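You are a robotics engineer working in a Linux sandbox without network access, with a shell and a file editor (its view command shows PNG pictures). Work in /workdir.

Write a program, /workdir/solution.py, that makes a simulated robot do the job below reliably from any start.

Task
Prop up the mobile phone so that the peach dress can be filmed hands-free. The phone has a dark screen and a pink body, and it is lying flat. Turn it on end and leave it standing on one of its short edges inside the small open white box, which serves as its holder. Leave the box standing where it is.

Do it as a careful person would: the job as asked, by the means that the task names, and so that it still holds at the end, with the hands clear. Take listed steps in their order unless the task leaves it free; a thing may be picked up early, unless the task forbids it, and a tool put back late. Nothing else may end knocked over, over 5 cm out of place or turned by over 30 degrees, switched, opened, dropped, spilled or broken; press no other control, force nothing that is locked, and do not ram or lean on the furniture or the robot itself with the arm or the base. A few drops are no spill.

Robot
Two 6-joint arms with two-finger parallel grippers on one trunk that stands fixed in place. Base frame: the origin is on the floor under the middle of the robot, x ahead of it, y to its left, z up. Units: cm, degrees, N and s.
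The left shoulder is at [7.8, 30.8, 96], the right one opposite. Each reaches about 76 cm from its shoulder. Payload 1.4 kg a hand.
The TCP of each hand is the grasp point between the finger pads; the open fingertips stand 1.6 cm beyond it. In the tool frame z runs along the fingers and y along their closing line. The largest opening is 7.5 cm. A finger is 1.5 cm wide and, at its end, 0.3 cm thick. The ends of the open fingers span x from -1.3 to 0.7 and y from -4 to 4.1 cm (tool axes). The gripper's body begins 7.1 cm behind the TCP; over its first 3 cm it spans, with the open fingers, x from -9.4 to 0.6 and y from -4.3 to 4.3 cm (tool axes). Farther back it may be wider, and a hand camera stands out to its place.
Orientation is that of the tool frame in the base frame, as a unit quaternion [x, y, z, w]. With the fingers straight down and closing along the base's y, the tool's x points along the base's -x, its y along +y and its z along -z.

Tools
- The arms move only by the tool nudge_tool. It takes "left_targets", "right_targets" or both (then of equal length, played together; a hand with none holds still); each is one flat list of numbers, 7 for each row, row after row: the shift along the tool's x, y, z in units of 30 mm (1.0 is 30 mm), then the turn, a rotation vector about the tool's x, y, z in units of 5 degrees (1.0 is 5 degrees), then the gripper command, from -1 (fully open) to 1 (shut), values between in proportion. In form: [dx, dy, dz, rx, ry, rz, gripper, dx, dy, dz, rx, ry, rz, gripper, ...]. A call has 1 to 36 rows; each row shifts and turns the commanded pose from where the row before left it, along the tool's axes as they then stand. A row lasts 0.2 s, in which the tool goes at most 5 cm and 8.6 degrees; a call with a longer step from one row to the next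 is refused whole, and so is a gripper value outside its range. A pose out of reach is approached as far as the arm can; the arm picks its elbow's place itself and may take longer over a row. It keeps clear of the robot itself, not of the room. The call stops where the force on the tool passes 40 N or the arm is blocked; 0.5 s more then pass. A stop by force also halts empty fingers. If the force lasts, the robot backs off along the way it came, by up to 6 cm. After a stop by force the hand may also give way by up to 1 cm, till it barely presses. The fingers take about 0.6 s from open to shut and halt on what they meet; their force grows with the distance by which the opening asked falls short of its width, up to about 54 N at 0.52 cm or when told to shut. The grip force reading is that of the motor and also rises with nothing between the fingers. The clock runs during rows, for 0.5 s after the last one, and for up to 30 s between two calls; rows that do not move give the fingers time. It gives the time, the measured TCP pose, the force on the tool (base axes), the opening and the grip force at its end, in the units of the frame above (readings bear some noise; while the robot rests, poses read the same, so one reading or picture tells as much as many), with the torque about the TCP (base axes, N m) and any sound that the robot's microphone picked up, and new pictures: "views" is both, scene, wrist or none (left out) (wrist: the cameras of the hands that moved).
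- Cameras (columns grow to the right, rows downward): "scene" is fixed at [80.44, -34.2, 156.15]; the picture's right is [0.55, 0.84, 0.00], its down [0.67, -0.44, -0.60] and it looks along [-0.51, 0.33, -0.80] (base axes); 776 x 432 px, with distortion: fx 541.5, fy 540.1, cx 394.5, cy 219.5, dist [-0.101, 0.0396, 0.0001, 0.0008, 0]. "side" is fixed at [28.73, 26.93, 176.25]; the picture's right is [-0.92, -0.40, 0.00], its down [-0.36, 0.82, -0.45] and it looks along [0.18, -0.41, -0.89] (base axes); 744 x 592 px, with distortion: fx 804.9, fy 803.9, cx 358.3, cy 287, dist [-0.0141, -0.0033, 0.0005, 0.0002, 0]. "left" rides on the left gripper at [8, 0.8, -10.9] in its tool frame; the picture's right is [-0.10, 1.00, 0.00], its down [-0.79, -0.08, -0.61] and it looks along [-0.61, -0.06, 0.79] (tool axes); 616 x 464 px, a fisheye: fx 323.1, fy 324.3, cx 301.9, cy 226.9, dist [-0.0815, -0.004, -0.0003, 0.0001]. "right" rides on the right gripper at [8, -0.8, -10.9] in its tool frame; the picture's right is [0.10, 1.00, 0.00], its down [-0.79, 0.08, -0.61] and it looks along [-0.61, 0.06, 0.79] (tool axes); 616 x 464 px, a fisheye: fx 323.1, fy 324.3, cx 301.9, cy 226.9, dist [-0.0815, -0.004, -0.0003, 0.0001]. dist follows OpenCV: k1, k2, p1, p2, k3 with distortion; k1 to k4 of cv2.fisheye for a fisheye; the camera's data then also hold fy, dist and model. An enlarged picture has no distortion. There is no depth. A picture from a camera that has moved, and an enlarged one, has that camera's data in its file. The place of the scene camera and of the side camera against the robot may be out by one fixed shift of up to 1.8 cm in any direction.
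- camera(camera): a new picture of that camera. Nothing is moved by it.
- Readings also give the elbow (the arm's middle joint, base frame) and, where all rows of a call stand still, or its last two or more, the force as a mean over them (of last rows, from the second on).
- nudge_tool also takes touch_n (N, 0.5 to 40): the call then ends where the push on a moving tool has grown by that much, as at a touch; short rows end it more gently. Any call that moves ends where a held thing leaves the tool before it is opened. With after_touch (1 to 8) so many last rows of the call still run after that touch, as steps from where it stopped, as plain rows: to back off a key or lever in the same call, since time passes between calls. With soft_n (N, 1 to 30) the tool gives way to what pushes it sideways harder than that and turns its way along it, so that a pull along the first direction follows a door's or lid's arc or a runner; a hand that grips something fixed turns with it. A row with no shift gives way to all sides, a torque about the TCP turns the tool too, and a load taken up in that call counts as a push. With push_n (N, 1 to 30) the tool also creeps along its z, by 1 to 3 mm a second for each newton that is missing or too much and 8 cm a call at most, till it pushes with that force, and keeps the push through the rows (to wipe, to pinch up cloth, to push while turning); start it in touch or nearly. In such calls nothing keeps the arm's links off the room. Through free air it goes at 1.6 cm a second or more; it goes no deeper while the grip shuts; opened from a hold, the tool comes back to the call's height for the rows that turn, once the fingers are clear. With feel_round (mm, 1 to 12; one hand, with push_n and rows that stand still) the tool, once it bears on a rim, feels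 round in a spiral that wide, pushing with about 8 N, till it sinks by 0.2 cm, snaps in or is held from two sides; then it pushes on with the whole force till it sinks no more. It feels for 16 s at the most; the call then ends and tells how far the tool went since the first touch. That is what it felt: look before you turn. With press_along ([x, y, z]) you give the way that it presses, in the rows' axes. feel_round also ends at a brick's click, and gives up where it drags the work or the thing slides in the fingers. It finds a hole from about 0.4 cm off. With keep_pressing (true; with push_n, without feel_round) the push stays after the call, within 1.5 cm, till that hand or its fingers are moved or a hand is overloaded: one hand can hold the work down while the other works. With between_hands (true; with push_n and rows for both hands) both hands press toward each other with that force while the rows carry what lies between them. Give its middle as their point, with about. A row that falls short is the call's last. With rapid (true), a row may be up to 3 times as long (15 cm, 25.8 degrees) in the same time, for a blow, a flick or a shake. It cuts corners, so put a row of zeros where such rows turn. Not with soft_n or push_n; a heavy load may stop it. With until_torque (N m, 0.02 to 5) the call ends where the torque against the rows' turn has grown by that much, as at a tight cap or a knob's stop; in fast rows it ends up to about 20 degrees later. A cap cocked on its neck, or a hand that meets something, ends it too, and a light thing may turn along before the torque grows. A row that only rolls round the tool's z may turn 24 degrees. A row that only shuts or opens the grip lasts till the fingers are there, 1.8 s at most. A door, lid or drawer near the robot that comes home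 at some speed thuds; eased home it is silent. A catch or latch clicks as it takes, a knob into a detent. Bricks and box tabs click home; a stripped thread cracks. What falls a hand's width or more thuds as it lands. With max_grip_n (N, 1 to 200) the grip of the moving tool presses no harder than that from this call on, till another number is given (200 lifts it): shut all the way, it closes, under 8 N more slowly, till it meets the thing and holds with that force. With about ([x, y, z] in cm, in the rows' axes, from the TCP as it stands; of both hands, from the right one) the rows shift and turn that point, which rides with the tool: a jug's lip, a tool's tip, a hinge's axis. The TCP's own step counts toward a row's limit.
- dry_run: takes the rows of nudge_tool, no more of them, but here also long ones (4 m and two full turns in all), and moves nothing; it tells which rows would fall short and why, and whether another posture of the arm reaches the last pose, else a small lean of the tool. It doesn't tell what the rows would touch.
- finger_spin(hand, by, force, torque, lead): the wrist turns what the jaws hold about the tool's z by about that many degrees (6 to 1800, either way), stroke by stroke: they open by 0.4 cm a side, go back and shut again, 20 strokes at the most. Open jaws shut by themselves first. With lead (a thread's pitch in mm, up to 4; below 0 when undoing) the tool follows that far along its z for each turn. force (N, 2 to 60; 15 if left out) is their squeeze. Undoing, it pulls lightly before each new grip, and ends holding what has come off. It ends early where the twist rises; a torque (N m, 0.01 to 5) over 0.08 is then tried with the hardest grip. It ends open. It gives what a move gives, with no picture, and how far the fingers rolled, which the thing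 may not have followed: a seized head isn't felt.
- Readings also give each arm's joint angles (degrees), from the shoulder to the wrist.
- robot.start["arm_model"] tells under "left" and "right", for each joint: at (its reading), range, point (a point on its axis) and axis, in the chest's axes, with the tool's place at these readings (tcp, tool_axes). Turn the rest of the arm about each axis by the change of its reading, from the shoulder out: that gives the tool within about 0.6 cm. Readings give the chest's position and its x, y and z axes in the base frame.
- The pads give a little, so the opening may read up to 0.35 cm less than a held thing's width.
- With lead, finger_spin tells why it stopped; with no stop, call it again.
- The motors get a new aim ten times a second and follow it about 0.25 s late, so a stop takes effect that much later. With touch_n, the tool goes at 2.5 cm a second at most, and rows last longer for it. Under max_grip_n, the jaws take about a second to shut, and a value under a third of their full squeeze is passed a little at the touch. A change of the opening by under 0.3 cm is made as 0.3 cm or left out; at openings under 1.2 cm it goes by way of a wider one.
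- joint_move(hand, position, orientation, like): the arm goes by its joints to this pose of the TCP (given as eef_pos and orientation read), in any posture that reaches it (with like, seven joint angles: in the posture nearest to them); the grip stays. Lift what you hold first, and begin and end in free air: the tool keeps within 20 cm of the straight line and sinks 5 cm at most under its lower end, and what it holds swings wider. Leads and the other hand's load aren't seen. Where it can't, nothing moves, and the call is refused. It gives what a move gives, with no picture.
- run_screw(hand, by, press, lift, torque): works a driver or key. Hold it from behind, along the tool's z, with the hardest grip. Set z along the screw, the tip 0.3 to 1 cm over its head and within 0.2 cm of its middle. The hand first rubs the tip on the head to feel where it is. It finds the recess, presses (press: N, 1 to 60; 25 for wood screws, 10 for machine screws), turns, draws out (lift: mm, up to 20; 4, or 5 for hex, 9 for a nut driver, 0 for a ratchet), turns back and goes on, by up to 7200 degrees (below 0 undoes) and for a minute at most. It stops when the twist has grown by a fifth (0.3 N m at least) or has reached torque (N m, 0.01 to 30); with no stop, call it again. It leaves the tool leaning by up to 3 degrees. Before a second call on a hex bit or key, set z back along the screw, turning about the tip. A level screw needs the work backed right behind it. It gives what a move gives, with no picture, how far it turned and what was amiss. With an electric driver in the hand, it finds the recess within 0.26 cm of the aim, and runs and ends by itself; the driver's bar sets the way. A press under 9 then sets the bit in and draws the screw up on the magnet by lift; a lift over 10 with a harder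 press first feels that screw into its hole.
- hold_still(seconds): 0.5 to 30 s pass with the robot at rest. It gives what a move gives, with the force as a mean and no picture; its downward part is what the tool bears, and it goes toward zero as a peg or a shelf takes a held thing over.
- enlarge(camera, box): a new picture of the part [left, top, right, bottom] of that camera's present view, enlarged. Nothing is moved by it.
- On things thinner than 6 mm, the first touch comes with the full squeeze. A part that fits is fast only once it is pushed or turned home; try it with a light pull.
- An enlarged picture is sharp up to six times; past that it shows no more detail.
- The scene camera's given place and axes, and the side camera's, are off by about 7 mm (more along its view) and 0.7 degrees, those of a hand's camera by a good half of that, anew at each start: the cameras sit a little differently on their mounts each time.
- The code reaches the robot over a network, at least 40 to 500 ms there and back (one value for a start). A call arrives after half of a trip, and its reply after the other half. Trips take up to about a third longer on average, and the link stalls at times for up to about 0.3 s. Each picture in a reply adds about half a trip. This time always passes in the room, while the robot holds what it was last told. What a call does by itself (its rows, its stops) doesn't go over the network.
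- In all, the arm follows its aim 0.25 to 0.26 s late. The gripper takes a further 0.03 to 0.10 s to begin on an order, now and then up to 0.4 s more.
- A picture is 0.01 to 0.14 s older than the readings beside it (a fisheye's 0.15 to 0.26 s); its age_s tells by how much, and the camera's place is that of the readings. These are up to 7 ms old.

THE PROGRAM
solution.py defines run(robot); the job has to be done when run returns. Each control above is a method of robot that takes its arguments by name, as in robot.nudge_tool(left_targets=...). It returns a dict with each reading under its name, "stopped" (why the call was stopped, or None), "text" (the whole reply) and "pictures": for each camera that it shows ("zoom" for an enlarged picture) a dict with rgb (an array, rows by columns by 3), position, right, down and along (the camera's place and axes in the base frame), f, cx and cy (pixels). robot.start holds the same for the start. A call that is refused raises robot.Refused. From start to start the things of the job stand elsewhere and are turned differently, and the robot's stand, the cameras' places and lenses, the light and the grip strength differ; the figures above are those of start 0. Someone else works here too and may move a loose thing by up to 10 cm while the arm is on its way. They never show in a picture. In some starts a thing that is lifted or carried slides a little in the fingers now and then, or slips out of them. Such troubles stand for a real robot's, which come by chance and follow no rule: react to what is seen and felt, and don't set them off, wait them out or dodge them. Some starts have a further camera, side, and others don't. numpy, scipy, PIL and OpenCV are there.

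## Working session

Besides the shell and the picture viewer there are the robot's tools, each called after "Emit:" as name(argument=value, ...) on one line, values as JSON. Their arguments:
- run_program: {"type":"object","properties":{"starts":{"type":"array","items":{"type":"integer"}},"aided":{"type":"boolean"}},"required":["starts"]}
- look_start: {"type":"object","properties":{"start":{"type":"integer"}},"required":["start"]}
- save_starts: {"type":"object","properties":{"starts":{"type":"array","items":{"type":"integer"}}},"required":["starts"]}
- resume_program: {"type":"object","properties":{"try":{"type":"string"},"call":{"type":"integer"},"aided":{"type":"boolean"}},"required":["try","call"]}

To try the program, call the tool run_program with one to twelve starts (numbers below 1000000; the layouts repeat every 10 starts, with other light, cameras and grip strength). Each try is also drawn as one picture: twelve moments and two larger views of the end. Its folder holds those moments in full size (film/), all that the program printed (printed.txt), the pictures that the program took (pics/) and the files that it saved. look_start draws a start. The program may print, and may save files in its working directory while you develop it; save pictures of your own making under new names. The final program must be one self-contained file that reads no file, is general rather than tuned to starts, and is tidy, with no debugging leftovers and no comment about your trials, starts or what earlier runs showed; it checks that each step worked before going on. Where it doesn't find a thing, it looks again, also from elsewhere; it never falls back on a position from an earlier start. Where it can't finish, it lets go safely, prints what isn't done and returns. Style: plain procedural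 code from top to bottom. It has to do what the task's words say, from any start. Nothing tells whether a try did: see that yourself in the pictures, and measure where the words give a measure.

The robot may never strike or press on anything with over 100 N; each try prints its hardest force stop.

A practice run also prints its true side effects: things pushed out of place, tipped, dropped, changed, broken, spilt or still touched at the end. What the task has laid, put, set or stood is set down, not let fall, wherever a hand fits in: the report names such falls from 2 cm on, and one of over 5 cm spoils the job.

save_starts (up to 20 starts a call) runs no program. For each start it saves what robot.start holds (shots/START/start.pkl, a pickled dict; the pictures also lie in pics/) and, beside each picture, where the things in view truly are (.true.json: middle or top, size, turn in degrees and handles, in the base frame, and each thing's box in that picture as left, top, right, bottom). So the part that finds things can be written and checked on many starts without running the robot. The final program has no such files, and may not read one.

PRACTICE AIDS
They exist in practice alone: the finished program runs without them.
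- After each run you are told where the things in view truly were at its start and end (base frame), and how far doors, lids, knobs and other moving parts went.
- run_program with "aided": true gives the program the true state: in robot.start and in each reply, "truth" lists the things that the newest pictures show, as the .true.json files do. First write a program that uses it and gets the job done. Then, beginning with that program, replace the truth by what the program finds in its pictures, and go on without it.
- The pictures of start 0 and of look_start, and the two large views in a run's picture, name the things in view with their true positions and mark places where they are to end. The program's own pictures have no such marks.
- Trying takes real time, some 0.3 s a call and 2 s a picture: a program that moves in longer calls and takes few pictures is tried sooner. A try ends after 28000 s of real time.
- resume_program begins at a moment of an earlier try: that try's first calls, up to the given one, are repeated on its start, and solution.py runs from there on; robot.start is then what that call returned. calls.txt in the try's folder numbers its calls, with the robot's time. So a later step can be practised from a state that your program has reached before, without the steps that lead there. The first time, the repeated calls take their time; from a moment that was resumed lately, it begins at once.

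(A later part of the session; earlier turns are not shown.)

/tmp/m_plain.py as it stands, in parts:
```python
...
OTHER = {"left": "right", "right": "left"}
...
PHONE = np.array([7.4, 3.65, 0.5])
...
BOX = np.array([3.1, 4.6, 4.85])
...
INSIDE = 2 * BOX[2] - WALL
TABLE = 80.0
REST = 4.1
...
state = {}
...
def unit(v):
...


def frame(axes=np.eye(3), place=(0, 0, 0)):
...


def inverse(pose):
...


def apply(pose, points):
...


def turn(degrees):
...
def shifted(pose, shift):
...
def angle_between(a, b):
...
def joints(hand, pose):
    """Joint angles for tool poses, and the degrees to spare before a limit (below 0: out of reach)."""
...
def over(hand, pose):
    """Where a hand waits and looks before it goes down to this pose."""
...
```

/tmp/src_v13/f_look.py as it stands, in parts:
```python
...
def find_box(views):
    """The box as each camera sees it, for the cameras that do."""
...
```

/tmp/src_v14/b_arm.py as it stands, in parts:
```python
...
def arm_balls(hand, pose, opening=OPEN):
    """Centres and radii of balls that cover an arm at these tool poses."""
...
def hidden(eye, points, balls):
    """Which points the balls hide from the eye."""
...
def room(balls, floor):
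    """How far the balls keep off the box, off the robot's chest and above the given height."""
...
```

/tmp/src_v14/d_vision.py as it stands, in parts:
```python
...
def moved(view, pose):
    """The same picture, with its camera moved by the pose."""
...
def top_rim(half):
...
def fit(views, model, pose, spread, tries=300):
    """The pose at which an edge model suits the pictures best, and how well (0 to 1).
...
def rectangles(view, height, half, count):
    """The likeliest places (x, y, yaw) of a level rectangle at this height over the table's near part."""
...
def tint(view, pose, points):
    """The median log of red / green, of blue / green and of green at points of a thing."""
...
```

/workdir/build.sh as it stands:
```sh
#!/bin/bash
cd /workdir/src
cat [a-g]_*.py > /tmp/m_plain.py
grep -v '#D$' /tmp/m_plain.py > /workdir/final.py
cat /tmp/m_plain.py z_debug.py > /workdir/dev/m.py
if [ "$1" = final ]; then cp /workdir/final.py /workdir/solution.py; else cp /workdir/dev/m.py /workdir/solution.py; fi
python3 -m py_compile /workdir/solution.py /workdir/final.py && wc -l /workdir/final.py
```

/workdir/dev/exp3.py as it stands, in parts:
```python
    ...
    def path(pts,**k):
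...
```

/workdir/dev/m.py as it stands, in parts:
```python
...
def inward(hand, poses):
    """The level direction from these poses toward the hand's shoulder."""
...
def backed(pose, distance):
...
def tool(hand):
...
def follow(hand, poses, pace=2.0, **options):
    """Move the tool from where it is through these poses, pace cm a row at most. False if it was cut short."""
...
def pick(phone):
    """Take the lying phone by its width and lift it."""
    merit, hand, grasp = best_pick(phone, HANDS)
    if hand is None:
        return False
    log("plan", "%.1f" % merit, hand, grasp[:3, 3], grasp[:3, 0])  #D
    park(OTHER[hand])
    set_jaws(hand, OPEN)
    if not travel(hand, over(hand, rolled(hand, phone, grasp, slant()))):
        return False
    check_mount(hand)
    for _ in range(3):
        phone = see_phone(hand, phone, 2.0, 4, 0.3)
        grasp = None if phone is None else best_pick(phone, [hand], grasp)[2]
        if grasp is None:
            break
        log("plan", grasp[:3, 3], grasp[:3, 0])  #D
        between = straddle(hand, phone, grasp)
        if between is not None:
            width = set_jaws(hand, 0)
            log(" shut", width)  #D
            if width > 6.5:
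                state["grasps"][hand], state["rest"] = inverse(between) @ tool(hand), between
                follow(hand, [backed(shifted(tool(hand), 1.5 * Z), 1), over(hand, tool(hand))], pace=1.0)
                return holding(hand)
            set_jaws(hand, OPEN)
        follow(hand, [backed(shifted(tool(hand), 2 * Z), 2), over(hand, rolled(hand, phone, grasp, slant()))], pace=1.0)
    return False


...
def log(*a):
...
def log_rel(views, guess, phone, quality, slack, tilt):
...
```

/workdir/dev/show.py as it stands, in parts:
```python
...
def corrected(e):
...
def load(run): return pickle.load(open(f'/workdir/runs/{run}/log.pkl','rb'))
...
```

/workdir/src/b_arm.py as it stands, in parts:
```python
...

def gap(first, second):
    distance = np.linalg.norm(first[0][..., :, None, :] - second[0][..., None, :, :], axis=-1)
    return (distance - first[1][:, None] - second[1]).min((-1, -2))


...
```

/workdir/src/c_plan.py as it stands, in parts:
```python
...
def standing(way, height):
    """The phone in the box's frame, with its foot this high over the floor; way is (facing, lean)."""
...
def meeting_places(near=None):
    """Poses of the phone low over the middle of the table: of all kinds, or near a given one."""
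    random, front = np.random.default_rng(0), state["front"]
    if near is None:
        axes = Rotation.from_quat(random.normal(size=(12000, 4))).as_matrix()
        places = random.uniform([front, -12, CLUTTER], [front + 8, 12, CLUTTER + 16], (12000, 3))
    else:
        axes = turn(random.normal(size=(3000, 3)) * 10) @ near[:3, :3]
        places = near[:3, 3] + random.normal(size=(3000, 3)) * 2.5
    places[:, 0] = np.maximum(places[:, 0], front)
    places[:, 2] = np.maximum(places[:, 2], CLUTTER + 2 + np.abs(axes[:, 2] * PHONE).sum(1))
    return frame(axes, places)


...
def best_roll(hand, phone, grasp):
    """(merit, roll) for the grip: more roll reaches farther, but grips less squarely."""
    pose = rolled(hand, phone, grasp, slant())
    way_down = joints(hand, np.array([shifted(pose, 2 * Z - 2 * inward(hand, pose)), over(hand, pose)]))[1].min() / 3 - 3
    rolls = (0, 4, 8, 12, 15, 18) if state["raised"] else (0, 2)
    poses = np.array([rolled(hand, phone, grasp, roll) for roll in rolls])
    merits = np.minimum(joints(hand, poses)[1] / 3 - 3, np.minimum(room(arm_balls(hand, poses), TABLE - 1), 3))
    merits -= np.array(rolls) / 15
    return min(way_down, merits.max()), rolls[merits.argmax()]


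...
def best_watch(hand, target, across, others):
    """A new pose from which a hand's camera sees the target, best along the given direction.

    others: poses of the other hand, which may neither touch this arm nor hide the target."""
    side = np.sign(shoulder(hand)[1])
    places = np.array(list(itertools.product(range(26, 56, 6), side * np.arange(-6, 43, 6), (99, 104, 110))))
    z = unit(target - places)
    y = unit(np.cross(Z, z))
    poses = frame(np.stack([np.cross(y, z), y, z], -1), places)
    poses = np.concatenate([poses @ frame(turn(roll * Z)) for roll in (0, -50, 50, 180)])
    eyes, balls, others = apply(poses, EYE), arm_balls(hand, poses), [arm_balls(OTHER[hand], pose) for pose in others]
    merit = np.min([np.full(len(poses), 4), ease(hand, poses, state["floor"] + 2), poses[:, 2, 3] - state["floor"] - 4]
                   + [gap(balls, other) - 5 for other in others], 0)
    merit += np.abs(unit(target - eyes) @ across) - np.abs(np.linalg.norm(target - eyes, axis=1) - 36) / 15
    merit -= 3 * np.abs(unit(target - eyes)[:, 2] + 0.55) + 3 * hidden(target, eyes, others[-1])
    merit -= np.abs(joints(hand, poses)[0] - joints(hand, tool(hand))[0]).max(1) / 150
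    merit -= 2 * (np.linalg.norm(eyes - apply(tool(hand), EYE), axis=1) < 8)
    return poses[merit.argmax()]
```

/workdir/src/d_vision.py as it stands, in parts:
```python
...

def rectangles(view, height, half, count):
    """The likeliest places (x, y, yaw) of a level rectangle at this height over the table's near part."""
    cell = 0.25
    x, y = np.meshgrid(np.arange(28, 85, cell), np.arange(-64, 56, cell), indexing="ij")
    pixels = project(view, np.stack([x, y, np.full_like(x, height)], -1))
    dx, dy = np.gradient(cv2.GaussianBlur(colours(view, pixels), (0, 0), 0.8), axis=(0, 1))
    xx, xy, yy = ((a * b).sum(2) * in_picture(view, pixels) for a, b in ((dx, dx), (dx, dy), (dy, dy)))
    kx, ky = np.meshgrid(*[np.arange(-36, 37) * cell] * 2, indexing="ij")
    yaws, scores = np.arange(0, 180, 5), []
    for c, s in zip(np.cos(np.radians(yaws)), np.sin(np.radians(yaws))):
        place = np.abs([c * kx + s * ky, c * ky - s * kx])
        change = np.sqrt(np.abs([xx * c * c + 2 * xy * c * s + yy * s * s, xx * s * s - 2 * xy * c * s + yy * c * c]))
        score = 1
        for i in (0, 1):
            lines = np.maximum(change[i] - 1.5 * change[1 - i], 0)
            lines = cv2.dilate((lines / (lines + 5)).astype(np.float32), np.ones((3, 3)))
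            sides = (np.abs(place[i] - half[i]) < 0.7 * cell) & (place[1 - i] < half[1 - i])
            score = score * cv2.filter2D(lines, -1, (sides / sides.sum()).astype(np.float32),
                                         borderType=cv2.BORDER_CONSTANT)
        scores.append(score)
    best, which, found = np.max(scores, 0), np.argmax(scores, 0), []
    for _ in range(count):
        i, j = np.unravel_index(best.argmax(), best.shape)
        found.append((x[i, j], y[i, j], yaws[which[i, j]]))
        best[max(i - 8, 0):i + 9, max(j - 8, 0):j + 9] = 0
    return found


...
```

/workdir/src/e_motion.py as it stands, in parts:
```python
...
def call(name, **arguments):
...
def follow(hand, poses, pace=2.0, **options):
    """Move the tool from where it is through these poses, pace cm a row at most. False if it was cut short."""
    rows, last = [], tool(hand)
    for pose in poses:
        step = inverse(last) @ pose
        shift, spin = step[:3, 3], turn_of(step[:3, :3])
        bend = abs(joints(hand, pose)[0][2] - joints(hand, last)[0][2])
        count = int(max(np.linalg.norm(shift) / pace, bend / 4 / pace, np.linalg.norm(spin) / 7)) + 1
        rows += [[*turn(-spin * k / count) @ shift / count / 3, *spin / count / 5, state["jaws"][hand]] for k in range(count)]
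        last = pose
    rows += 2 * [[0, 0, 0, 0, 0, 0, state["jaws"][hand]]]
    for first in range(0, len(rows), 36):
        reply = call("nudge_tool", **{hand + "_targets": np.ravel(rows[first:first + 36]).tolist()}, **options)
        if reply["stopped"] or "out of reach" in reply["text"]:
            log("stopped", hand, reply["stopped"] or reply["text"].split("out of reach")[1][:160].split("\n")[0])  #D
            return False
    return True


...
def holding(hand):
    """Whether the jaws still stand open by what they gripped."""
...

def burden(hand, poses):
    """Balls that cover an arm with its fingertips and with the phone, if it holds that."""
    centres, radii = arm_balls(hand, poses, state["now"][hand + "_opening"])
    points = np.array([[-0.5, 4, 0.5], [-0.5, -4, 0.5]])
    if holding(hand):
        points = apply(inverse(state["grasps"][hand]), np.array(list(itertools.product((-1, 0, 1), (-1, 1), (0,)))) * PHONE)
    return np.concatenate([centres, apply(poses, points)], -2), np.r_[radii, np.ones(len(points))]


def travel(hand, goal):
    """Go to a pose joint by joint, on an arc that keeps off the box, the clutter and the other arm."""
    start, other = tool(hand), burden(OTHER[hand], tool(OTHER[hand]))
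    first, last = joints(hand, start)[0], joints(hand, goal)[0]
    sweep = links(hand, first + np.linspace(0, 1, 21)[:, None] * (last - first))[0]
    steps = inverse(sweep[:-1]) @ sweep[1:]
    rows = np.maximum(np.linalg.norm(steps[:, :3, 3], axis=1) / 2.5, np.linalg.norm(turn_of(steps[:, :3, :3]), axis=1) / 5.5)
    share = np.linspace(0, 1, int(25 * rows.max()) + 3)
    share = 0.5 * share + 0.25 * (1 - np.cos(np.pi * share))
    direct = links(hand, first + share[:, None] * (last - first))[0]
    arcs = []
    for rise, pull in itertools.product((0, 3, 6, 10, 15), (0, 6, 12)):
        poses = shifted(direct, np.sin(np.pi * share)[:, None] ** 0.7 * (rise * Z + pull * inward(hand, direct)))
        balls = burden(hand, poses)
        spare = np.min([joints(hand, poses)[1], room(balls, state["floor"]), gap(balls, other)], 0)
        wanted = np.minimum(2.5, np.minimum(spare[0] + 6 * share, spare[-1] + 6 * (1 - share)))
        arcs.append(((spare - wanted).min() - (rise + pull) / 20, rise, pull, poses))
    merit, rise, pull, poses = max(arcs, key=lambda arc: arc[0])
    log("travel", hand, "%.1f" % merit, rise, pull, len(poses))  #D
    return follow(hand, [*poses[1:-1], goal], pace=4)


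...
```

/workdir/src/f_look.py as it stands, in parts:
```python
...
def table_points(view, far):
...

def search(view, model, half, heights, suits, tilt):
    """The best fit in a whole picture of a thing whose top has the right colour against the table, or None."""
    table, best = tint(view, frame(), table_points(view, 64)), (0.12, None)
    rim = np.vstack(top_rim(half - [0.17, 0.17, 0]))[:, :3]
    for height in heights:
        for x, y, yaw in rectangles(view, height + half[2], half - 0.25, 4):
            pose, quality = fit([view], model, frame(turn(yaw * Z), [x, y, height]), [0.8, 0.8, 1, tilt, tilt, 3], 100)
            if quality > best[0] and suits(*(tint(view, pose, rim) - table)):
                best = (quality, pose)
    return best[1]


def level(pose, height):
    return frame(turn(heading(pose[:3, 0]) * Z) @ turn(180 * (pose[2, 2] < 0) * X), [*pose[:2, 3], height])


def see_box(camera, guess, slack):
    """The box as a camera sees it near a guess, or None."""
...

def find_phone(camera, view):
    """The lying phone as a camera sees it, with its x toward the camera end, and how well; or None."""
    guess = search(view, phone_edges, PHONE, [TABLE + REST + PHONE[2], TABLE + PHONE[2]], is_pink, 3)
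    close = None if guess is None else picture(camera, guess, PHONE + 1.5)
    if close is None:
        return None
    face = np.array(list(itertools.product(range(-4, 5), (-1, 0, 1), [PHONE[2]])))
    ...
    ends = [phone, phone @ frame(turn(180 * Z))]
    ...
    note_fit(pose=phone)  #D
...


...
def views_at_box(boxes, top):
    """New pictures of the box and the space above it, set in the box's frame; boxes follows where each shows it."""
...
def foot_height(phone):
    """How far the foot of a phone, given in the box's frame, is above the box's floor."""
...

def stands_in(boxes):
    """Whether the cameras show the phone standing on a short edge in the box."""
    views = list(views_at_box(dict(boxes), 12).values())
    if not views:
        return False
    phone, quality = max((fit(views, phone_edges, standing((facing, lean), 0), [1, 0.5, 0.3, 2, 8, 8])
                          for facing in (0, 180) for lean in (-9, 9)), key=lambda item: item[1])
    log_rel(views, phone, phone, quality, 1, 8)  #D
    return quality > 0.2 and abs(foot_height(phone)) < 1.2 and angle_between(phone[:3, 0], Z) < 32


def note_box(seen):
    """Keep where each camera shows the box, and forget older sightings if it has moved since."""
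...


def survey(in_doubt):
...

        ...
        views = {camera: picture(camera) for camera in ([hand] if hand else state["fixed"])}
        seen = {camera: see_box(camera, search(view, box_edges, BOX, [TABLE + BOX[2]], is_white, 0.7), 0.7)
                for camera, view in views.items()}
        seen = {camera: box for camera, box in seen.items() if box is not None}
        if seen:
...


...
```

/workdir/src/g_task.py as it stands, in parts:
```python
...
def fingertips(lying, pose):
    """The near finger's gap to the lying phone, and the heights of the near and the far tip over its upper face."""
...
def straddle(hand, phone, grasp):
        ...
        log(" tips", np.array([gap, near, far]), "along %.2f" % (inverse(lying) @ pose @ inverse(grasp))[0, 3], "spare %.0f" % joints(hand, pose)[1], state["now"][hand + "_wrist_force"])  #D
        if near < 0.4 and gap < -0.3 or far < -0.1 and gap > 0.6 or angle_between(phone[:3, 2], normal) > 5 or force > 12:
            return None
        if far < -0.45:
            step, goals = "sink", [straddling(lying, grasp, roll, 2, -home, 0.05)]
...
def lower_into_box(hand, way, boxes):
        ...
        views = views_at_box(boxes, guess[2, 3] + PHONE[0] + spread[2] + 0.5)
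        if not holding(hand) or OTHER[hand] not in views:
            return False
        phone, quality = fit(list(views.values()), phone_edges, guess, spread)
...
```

Emit:
resume_program(try="017_start24", call=51, aided=true)

```text
start 24: the program ran to its end; ended at 113 s after 17 calls; force stops 0; side effects: phone is still touched; picture: runs/018_start24/film.png
truly, at the start (base frame, cm): phone middle [59.0, 11.0, 84.6], turned -90.0 degrees; small gift box top [52.8, -6.4, 80.3], turned 109.0 degrees; small gift box middle [52.8, -6.4, 84.8], turned 109.0 degrees; record key middle [59.0, 5.2, 85.2], slid to -0.0 (shut 0.0, open 0.2); tape dispenser middle [57.0, -36.0, 83.6], turned -90.0 degrees; glasses case lid middle [59.0, 11.0, 83.5], turned to -0.0 degrees (shut 0.0, open 105.0); glasses case middle [59.0, 11.0, 81.0], turned -90.0 degrees
truly, at the end (base frame, cm): phone middle [50.0, -7.2, 101.8], turned -137.0 degrees; small gift box top [52.8, -6.4, 80.3], turned 109.0 degrees; record key middle [49.9, -8.0, 96.0], slid to -0.0 (shut 0.0, open 0.2); small gift box middle [52.8, -6.4, 84.8], turned 109.0 degrees; glasses case lid middle [59.2, 11.5, 83.5], turned to -0.0 degrees (shut 0.0, open 105.0); glasses case middle [59.2, 11.5, 81.0], turned -86.0 degrees; polish dauber middle [77.0, -13.0, 83.7], turned -90.0 degrees; polish lid middle [78.0, -4.0, 81.5], turned -90.0 degrees; polish tin middle [78.0, -4.0, 80.8], turned -90.0 degrees; tape dispenser middle [57.0, -36.0, 83.6], turned -90.0 degrees; third bench drawer middle [65.8, -6.3, 67.3], slid to -0.0 (shut 0.0, open 34.0)
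truly, parts that move: record key slides from 0 (shut) to 2 (open) mm: -0 at the start, -0 to -0 on the way, -0 at the end; glasses case lid turns from 0 (shut) to 105 (open) degrees: -0 at the start, -0 to -0 on the way, -0 at the end; second bench drawer slides from 0 (shut) to 340 (open) mm: 0 at the start, 0 to 0 on the way, 0 at the end; third bench drawer slides from 0 (shut) to 340 (open) mm: -0 at the start, -0 to -0 on the way, -0 at the end
[52.34 -5.84 84.85] [('phone', [50.2, 11.0, 92.8], -16.0, 8), ('small', [52.8, -6.4, 84.8], 109.0, 0)] [48.68 10.61 95.69]
0 [48.57  8.46 95.73] foot [55.44  6.18 94.2 ] 18 5.3 [('phone', [49.9, 8.8, 92.8], -18.0, 16), ('small', [52.8, -6.4, 84.8], 109.0, 0)]
3 [48.95  5.3  97.13] foot [55.32  2.73 94.36] 18 3.7 [('phone', [50.1, 5.5, 94.4], -23.0, 26), ('small', [52.8, -6.4, 84.8], 109.0, 0)]
6 [48.83  1.66 97.67] foot [54.26 -1.18 93.52] 18 2.6 [('phone', [49.9, 1.7, 95.1], -30.0, 38), ('small', [52.8, -6.4, 84.8], 109.0, 0)]
9 [49.24 -0.81 99.56] foot [53.51 -3.49 94.15] 18 3.1 [('phone', [50.1, -0.8, 97.2], -36.0, 51), ('small', [52.8, -6.4, 84.8], 109.0, 0)]
12 [ 48.76  -3.06 100.73] foot [51.64 -5.37 94.32] 18 3.3 [('phone', [49.5, -3.2, 98.5], -45.0, 63), ('small', [52.8, -6.4, 84.8], 109.0, 0)]
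15 [ 48.72  -5.15 101.86] foot [50.35 -6.89 94.86] 18 4.1 [('phone', [49.3, -5.4, 99.9], -59.0, 74), ('small', [52.8, -6.4, 84.8], 109.0, 0)]
18 [ 48.73  -6.48 103.55] foot [49.56 -7.43 96.26] 17 5.7 [('phone', [49.3, -6.7, 101.7], -76.0, 83), ('small', [52.8, -6.4, 84.8], 109.0, 0)]
21 [ 49.46  -6.85 103.49] foot [49.66 -7.3  96.1 ] 17 5.4 [('phone', [50.0, -7.2, 101.7], -137.0, 88), ('small', [52.8, -6.4, 84.8], 109.0, 0)]
```

```bash
cd /workdir && tail -4 runs/017_start35/log.txt | cut -c1-220; tail -4 runs/017_start42/log.txt | cut -c1-220; cd dev; python3 show.py 4 330 017_start35:-2,-1 017_start42:-2,-1
```

```text
103.3   reg scene 0.48 [-0.05 -0.09 -0.1 ]
103.3   reg side 0.67 [-0.01 -0.    0.03]
103.3  rel 0.21 centre [-1.4  -0.66  2.87] true [-1.42 -0.66  3.  ] tilt 87 foot [-0.91 -0.63 -4.51] up [-0.07 -0.    1.  ] moved [0. 0. 0.] [0. 0. 0.]
103.3 travel left 0.9 3 0 30
101.4   reg scene 0.65 [0.03 0.02 0.02]
101.4   reg side 0.78 [-0. -0. -0.]
101.4  rel 0.46 centre [-0.93 -0.63  3.  ] true [-0.9 -0.7  3. ] tilt 90 foot [-0.84 -0.64 -4.4 ] up [-0.01  0.    1.  ] moved [0. 0. 0.] [0. 0. 0.]
101.4 travel left -1.2 3 0 31
```

View /workdir/v.png

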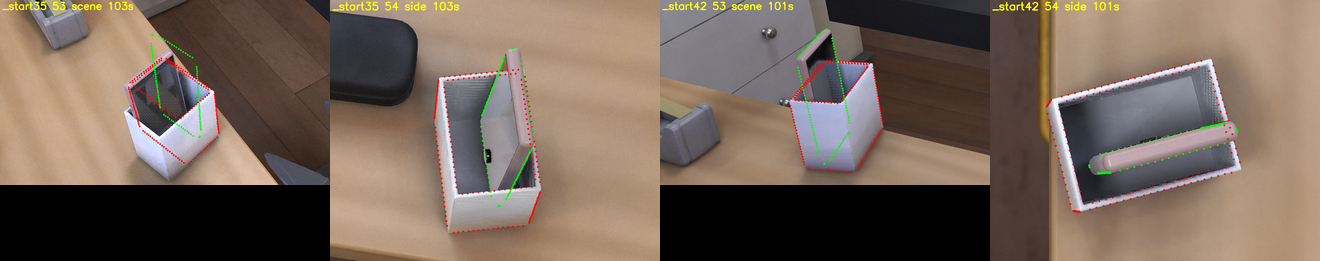

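```bash
cd /workdir && cat > dev/ed.py <<'E'
def sub(f,a,b):
    s=open('/workdir/src/'+f).read();assert s.count(a)==1,(f,a,s.count(a));open('/workdir/src/'+f,'w').write(s.replace(a,b))
def between(f,a,b,new):
    s=open('/workdir/src/'+f).read();i=s.index(a);j=s.index(b,i) if b else len(s);open('/workdir/src/'+f,'w').write(s[:i]+new+s[j:])
E
cd dev && python3 - <<'E'
from ed import *
sub('b_arm.py','''def gap(first, second):''','''def phone_balls(poses):
    """Balls that cover a carried phone, which hangs lower than the arm reads it."""
    points = np.array(list(itertools.product((-1, 0, 1), (-1, 1), (0,)))) * PHONE
    return apply(poses, points) - 1.5 * Z, np.full(6, 2.0)


def gap(first, second):''')
between('e_motion.py','def burden','def travel','''def burden(hand, poses):
    """Balls that cover an arm, with the phone if it holds that, else with its fingertips."""
    centres, radii = arm_balls(hand, poses, state["now"][hand + "_opening"])
    if holding(hand):
        more, more_radii = phone_balls(poses @ inverse(state["grasps"][hand]))
    else:
        more, more_radii = apply(poses, [[-0.5, 4, 0.5], [-0.5, -4, 0.5]]), np.full(2, 1.5)
    return np.concatenate([centres, more], -2), np.r_[radii, more_radii]


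''')
sub('e_motion.py','''            log("stopped", hand, reply["stopped"] or reply["text"].split("out of reach")[1][:160].split("\\n")[0])  #D
''','''            log("stopped", hand, reply["stopped"] or reply["text"].split("out of reach")[1][:160].split("\\n")[0])  #D
            call("hold_still", seconds=0.5)
''')
sub('e_motion.py','wanted = np.minimum(2.5, np.minimum(spare[0] + 6 * share, spare[-1] + 6 * (1 - share)))','wanted = np.minimum(3, np.minimum(spare[0] + 10 * share, spare[-1] + 10 * (1 - share)))')
sub('c_plan.py','''    return frame(axes, places)
''','''    phones = frame(axes, places)
    return phones[room(phone_balls(phones), TABLE) > 3]
''')
sub('c_plan.py','rolls = (0, 4, 8, 12, 15, 18) if state["raised"] else (0, 2)','rolls = (8, 12, 15, 18) if state["raised"] else (0, 2)')
sub('c_plan.py','''    merit -= 3 * np.abs(unit(target - eyes)[:, 2] + 0.55) + 3 * hidden(target, eyes, others[-1])
''','''    merit -= 3 * np.abs(unit(target - eyes)[:, 2] + 0.55)
    merit -= sum(hidden(target + height * Z, eyes, (others[-1][0], others[-1][1] + 1)) for height in (-4, -1, 2)) * 1.5
''')
sub('g_task.py','''        if not holding(hand) or OTHER[hand] not in views:
''','''        if not holding(hand) or not views or wanted > INSIDE and OTHER[hand] not in views:
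''')
sub('g_task.py','''        if near < 0.4 and gap < -0.3 or far < -0.1 and gap > 0.6 or angle_between(phone[:3, 2], normal) > 5 or force > 12:
            return None
''','''        if near < 0.4 and gap < -0.3 or far < -0.1 and gap > 0.6 or force > 12:
            return None
        if angle_between(phone[:3, 2], normal) > 5:
            return phone if max(near, far) < -0.9 else None
''')
between('f_look.py','def search(','def level','''def search(view, model, half, guesses, suits, tilt):
    """The best fit in a whole picture of a thing whose top has the right colour against the table, or None."""
    table, best = tint(view, frame(), table_points(view, 64)), (0.12, None)
    rim = np.vstack(top_rim(half - [0.17, 0.17, 0]))[:, :3]
    for guess in guesses:
        pose, quality = fit([view], model, guess, [0.8, 0.8, 1, tilt, tilt, 3], 100)
        if quality > best[0] and suits(*(tint(view, pose, rim) - table)):
            best = (quality, pose)
    return best[1]


''')
sub('d_vision.py','''def rectangles(view, height, half, count):
    """The likeliest places (x, y, yaw) of a level rectangle at this height over the table's near part."""
    cell = 0.25
''','''def likely_poses(view, half, base):
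    """The likeliest poses of a level block that rests at this height in the table's near part, by its top face."""
    cell, height, half, found = 0.25, base + 2 * half[2], half - [0.25, 0.25, 0], []
''')
sub('d_vision.py','''    best, which, found = np.max(scores, 0), np.argmax(scores, 0), []
    for _ in range(count):
''','''    best, which = np.max(scores, 0), np.argmax(scores, 0)
    for _ in range(4):
''')
sub('d_vision.py','''        found.append((x[i, j], y[i, j], yaws[which[i, j]]))
''','''        found.append(frame(turn(yaws[which[i, j]] * Z), [x[i, j], y[i, j], base + half[2]]))
''')
sub('f_look.py','''    guess = search(view, phone_edges, PHONE, [TABLE + REST + PHONE[2], TABLE + PHONE[2]], is_pink, 3)
''','''    guesses = likely_poses(view, PHONE, TABLE + REST) + likely_poses(view, PHONE, TABLE)
    guess = search(view, phone_edges, PHONE, guesses, is_pink, 3)
''')
sub('f_look.py','''def find_phone(camera, view):''','''def find_box(camera, view):
    """The box as a camera sees it, where it was or anywhere else; or None."""
    guesses = likely_poses(view, BOX, TABLE) + [state["boxes"].get(camera, state["box"])]
    return see_box(camera, search(view, box_edges, BOX, guesses, is_white, 0.7), 0.7)


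def find_phone(camera, view):''')
sub('f_look.py','''        seen = {camera: see_box(camera, search(view, box_edges, BOX, [TABLE + BOX[2]], is_white, 0.7), 0.7)
                for camera, view in views.items()}
''','''        seen = {camera: find_box(camera, view) for camera, view in views.items()}
''')
between('f_look.py','def stands_in(','def note_box','''def stands_in(boxes):
    """Whether one of these cameras shows the phone standing on a short edge in the box."""
    for view in views_at_box(dict(boxes), 12).values():
        phone, quality = max((fit([view], phone_edges, standing((facing, lean), 0), [1, 0.5, 0.3, 2, 8, 8])
                              for facing in (0, 180) for lean in (-9, 9)), key=lambda item: item[1])
        log_rel([view], phone, phone, quality, 1, 8)  #D
        if quality > 0.28 and abs(foot_height(phone)) < 1.2 and angle_between(phone[:3, 0], Z) < 32:
            return True
    return False


''')
E
cd .. && ./build.sh && cd dev && python3 off1.py 0 10 && cat > /tmp/s1.py <<'E'
import sys;sys.path.insert(0,'/workdir/dev')
from show import *
import os
# per-view "stands in" quality on final pictures, and on empty boxes
for r in sorted(os.listdir('/workdir/runs')):
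    if r[:3]!='017': continue
    L=load(r);o=r[9:]
    for e in L[-2:]+[e for e in L[:8] if e.get('fits') and e['fits'][0].get('box')]:
        v=corrected(e);box=e['fits'][0]['pose'];v=dict(moved(v,inverse(box)),hides=behind_wall)
        p,q=max((fit([v],phone_edges,standing((f,l),0),[1,.5,.3,2,8,8]) for f in (0,180) for l in (-9,9)),key=lambda i:i[1])
        o+=' | %s %d %.2f h%.1f'%(e['cam'],e['clock'],q,foot_height(p))
    print(o)
E
python3 /tmp/s1.py
```

```text
1131 /workdir/final.py
0 ['0.71', '0.57', '0.39', '0.40'] [80. 34.] [ 45.3 -25. ] [54.6  6.6 84.6] 90.0 -0.2 left -1.0 20.0 12 3.3 0.8
1 ['0.69', '0.72', '0.46', '0.49'] [78. 50.] [ 40.2 -20.5] [48.5  1.6 84.6] 90.0 0.7 left -1.0 10.0 12 3.2 0.9
2 ['0.66', '0.35', '0.44', '0.47'] [78. 46.] [ 44.1 -18.5] [52.4  5.4 84.6] 90.0 0.6 left -1.0 20.0 8 3.2 0.5
3 ['0.74', '0.72', '0.46', '0.43'] [80. 52.] [53.3 -8.9] [55.2 11.3 84.6] 90.0 0.1 left -1.0 10.0 12 3.2 0.5
4 ['0.69', '0.27', '0.33'] [86. 40.] [54.9 -5.7] [59.6 11.2 84.6] 90.0 -2.1 left -1.0 38.0 15 3.1 0.4
5 ['0.74', '0.72', '0.39', '0.37'] [76. 48.] [47.6 -3.8] [54.1 10.1 84.6] 91.0 0.1 left -1.0 20.0 8 3.1 0.4
6 ['0.68', '0.67', '0.39', '0.41'] [82. 34.] [ 48.8 -29.7] [53.9  1.7 84.6] 90.0 -0.1 left -1.0 30.0 12 3.1 0.7
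7 ['0.60', '0.42', '0.41'] [74. 40.] [ 51.8 -19.7] [51.8  5.2 84.6] 90.0 0.5 left -1.0 20.0 8 3.0 0.5
8 ['0.69', '0.73', '0.41', '0.41'] [78. 36.] [ 46.9 -21.4] [54.6  6.9 84.6] 91.0 0.0 left -1.0 20.0 12 3.0 0.7
9 ['0.66', '0.78', '0.44', '0.48'] [78. 36.] [ 46.8 -15.9] [47.9  1.7 84.6] 90.0 0.7 left -1.0 20.0 8 3.1 0.5
24 | scene 139 0.58 h-0.1 | side 139 0.54 h-0.1 | scene 0 0.08 h0.0 | side 0 0.13 h0.1
31 | scene 117 0.54 h0.1 | side 117 0.38 h0.0 | scene 0 0.17 h0.0 | side 0 0.10 h-0.1
33 | scene 125 0.51 h0.1 | side 125 0.42 h0.1 | scene 0 0.07 h-0.0 | side 0 0.14 h0.0
34 | scene 130 0.50 h-0.2 | side 130 0.42 h-0.0 | scene 0 0.15 h0.1 | side 0 0.18 h0.3
35 | scene 103 0.12 h-0.1 | side 103 0.38 h0.1 | scene 0 0.11 h-0.0
36 | scene 168 0.50 h0.0 | side 168 0.47 h0.0 | scene 0 0.14 h-0.0 | side 0 0.14 h-0.0
37 | scene 177 0.51 h-0.2 | side 177 0.43 h0.2 | scene 0 0.11 h-0.1 | side 0 0.17 h-0.1
38 | scene 124 0.58 h0.1 | side 124 0.53 h-0.1 | scene 0 0.16 h-0.0
39 | scene 124 0.53 h-0.1 | side 124 0.48 h0.1 | scene 0 0.13 h0.2
40 | scene 179 0.51 h0.0 | side 179 0.43 h0.1 | scene 0 0.19 h-0.0 | side 0 0.10 h-0.1
41 | scene 118 0.51 h0.3 | side 118 0.47 h0.1 | scene 0 0.15 h0.1 | side 0 0.13 h0.2
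42 | scene 101 0.38 h-0.0 | side 101 0.58 h-0.1 | scene 0 0.07 h-0.1 | side 0 0.12 h0.0
```

```bash
cd /workdir && for r in 017_start36 017_start37 014_start32; do grep -A7 "left the tool" runs/$r/log.txt | grep "TRUE\|left the" | cut -c1-70; done; cd dev;  python3 - <<'E'
from show import *
L=load('017_start36')
for e in L[8:16]:
  t=e['tools']['left'];print('%.0f'%e['clock'],e['cam'],t[:3,3],over('left',t)[:3,3]-t[:3,3],[joints('left',shifted(t,[0,0,z]))[1].round() for z in (0,3,6,9)])
E
```

```text
 36.5 stopped left stopped in row 16 (left hand): the held thing left 
 42.7       TRUE phone [48.1, 11.2, 80.5] -88.0 0
 62.1 stopped left stopped in row 12 (left hand): the held thing left 
 67.8       TRUE phone [47.3, 11.5, 84.6] -71.0 0
 40.3 stopped left stopped in row 9 (left hand): the held thing left t
 46.9       TRUE phone [53.2, 7.9, 84.6] -90.0 0
 86.6 stopped left stopped in row 10 (left hand): the held thing left 
 92.8       TRUE phone [52.5, 10.0, 84.6] -89.0 0
130.4 stopped left stopped in row 7 (left hand): the held thing left t
136.7       TRUE phone [53.1, 11.0, 84.6] -88.0 0
21 left [52.57 -0.83 88.87] [-3.29  9.9   8.47] [np.float64(29.0), np.float64(24.0), np.float64(17.0), np.float64(11.0)]
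23 left [52.91 -0.58 86.13] [-3.36  9.81  8.63] [np.float64(31.0), np.float64(26.0), np.float64(21.0), np.float64(15.0)]
25 left [54.19 -0.59 85.85] [-3.4   9.76  8.66] [np.float64(26.0), np.float64(21.0), np.float64(16.0), np.float64(10.0)]
27 left [54.58 -0.26 84.47] [-3.35  9.72  8.73] [np.float64(24.0), np.float64(20.0), np.float64(15.0), np.float64(10.0)]
30 left [54.73 -0.33 84.32] [-3.07  9.74  8.72] [np.float64(15.0), np.float64(11.0), np.float64(6.0), np.float64(1.0)]
43 scene [ 27.37  37.56 100.94] [-8.32 -0.91 12.11] [np.float64(6.0), np.float64(-1.0), np.float64(-8.0), np.float64(-16.0)]
43 side [ 27.37  37.56 100.94] [-8.32 -0.91 12.11] [np.float64(6.0), np.float64(-1.0), np.float64(-8.0), np.float64(-16.0)]
43 scene [ 27.37  37.56 100.94] [-8.32 -0.91 12.11] [np.float64(6.0), np.float64(-1.0), np.float64(-8.0), np.float64(-16.0)]
```

```bash
cd /workdir && cd dev && python3 - <<'E'
from ed import *
sub('g_task.py','''follow(hand, [backed(shifted(tool(hand), 1.5 * Z), 1), over(hand, tool(hand))], pace=1.0)''','''lifted = shifted(tool(hand), 7 * Z + 3 * inward(hand, tool(hand)))
                follow(hand, [backed(shifted(tool(hand), 1.5 * Z), 1), lifted], pace=1.0)''')
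E
cd .. && cat > dev/sabotage.py <<'E'

_call = call
_SAB = {}


def call(name, **a):
    if "at" not in _SAB:
        rng = np.random.default_rng(int(abs(np.sum(state["now"]["left_eef_pos"]) + np.sum(state["now"]["right_eef_pos"])) * 100) + SEED)
        _SAB.update(at=rng.integers(LOW, HIGH), n=0)
    key = next((k for k in a if k.endswith("_targets")), None)
    if key and state["grasps"][key[:-8]] is not None and _SAB["n"] >= 0 and sum(g is not None for g in state["grasps"].values()) == 1:
        rows = np.reshape(a[key], (-1, 7))
        if np.abs(rows[:, :6]).max() > 0:
            k = _SAB["at"] - _SAB["n"]
            _SAB["n"] += len(rows)
            if k < len(rows):
                _SAB["n"] = -1
                rows = rows[:k + 3].copy(); rows[k:, 6] = -1
                _call(name, **{key: rows.ravel().tolist()})
                r = _call(name, **{key: [0, 0, 0, 0, 0, 0, 1] * 3})
                log("SABOTAGE", key, _SAB["at"])
                return dict(r, stopped="dropped on purpose")
            
    return _call(name, **a)


_run2 = run


def run(robot):
    _SAB.clear()
    _run2(robot)
E
cat > mksab.sh <<'E'
#!/bin/bash
cd /workdir; ./build.sh >/dev/null; (cat dev/m.py; echo "LOW, HIGH, SEED = $1, $2, $3"; cat dev/sabotage.py) > solution.py; python3 -m py_compile solution.py
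E
chmod +x mksab.sh; ./mksab.sh 5 40 0
```

```text
(no output)
```

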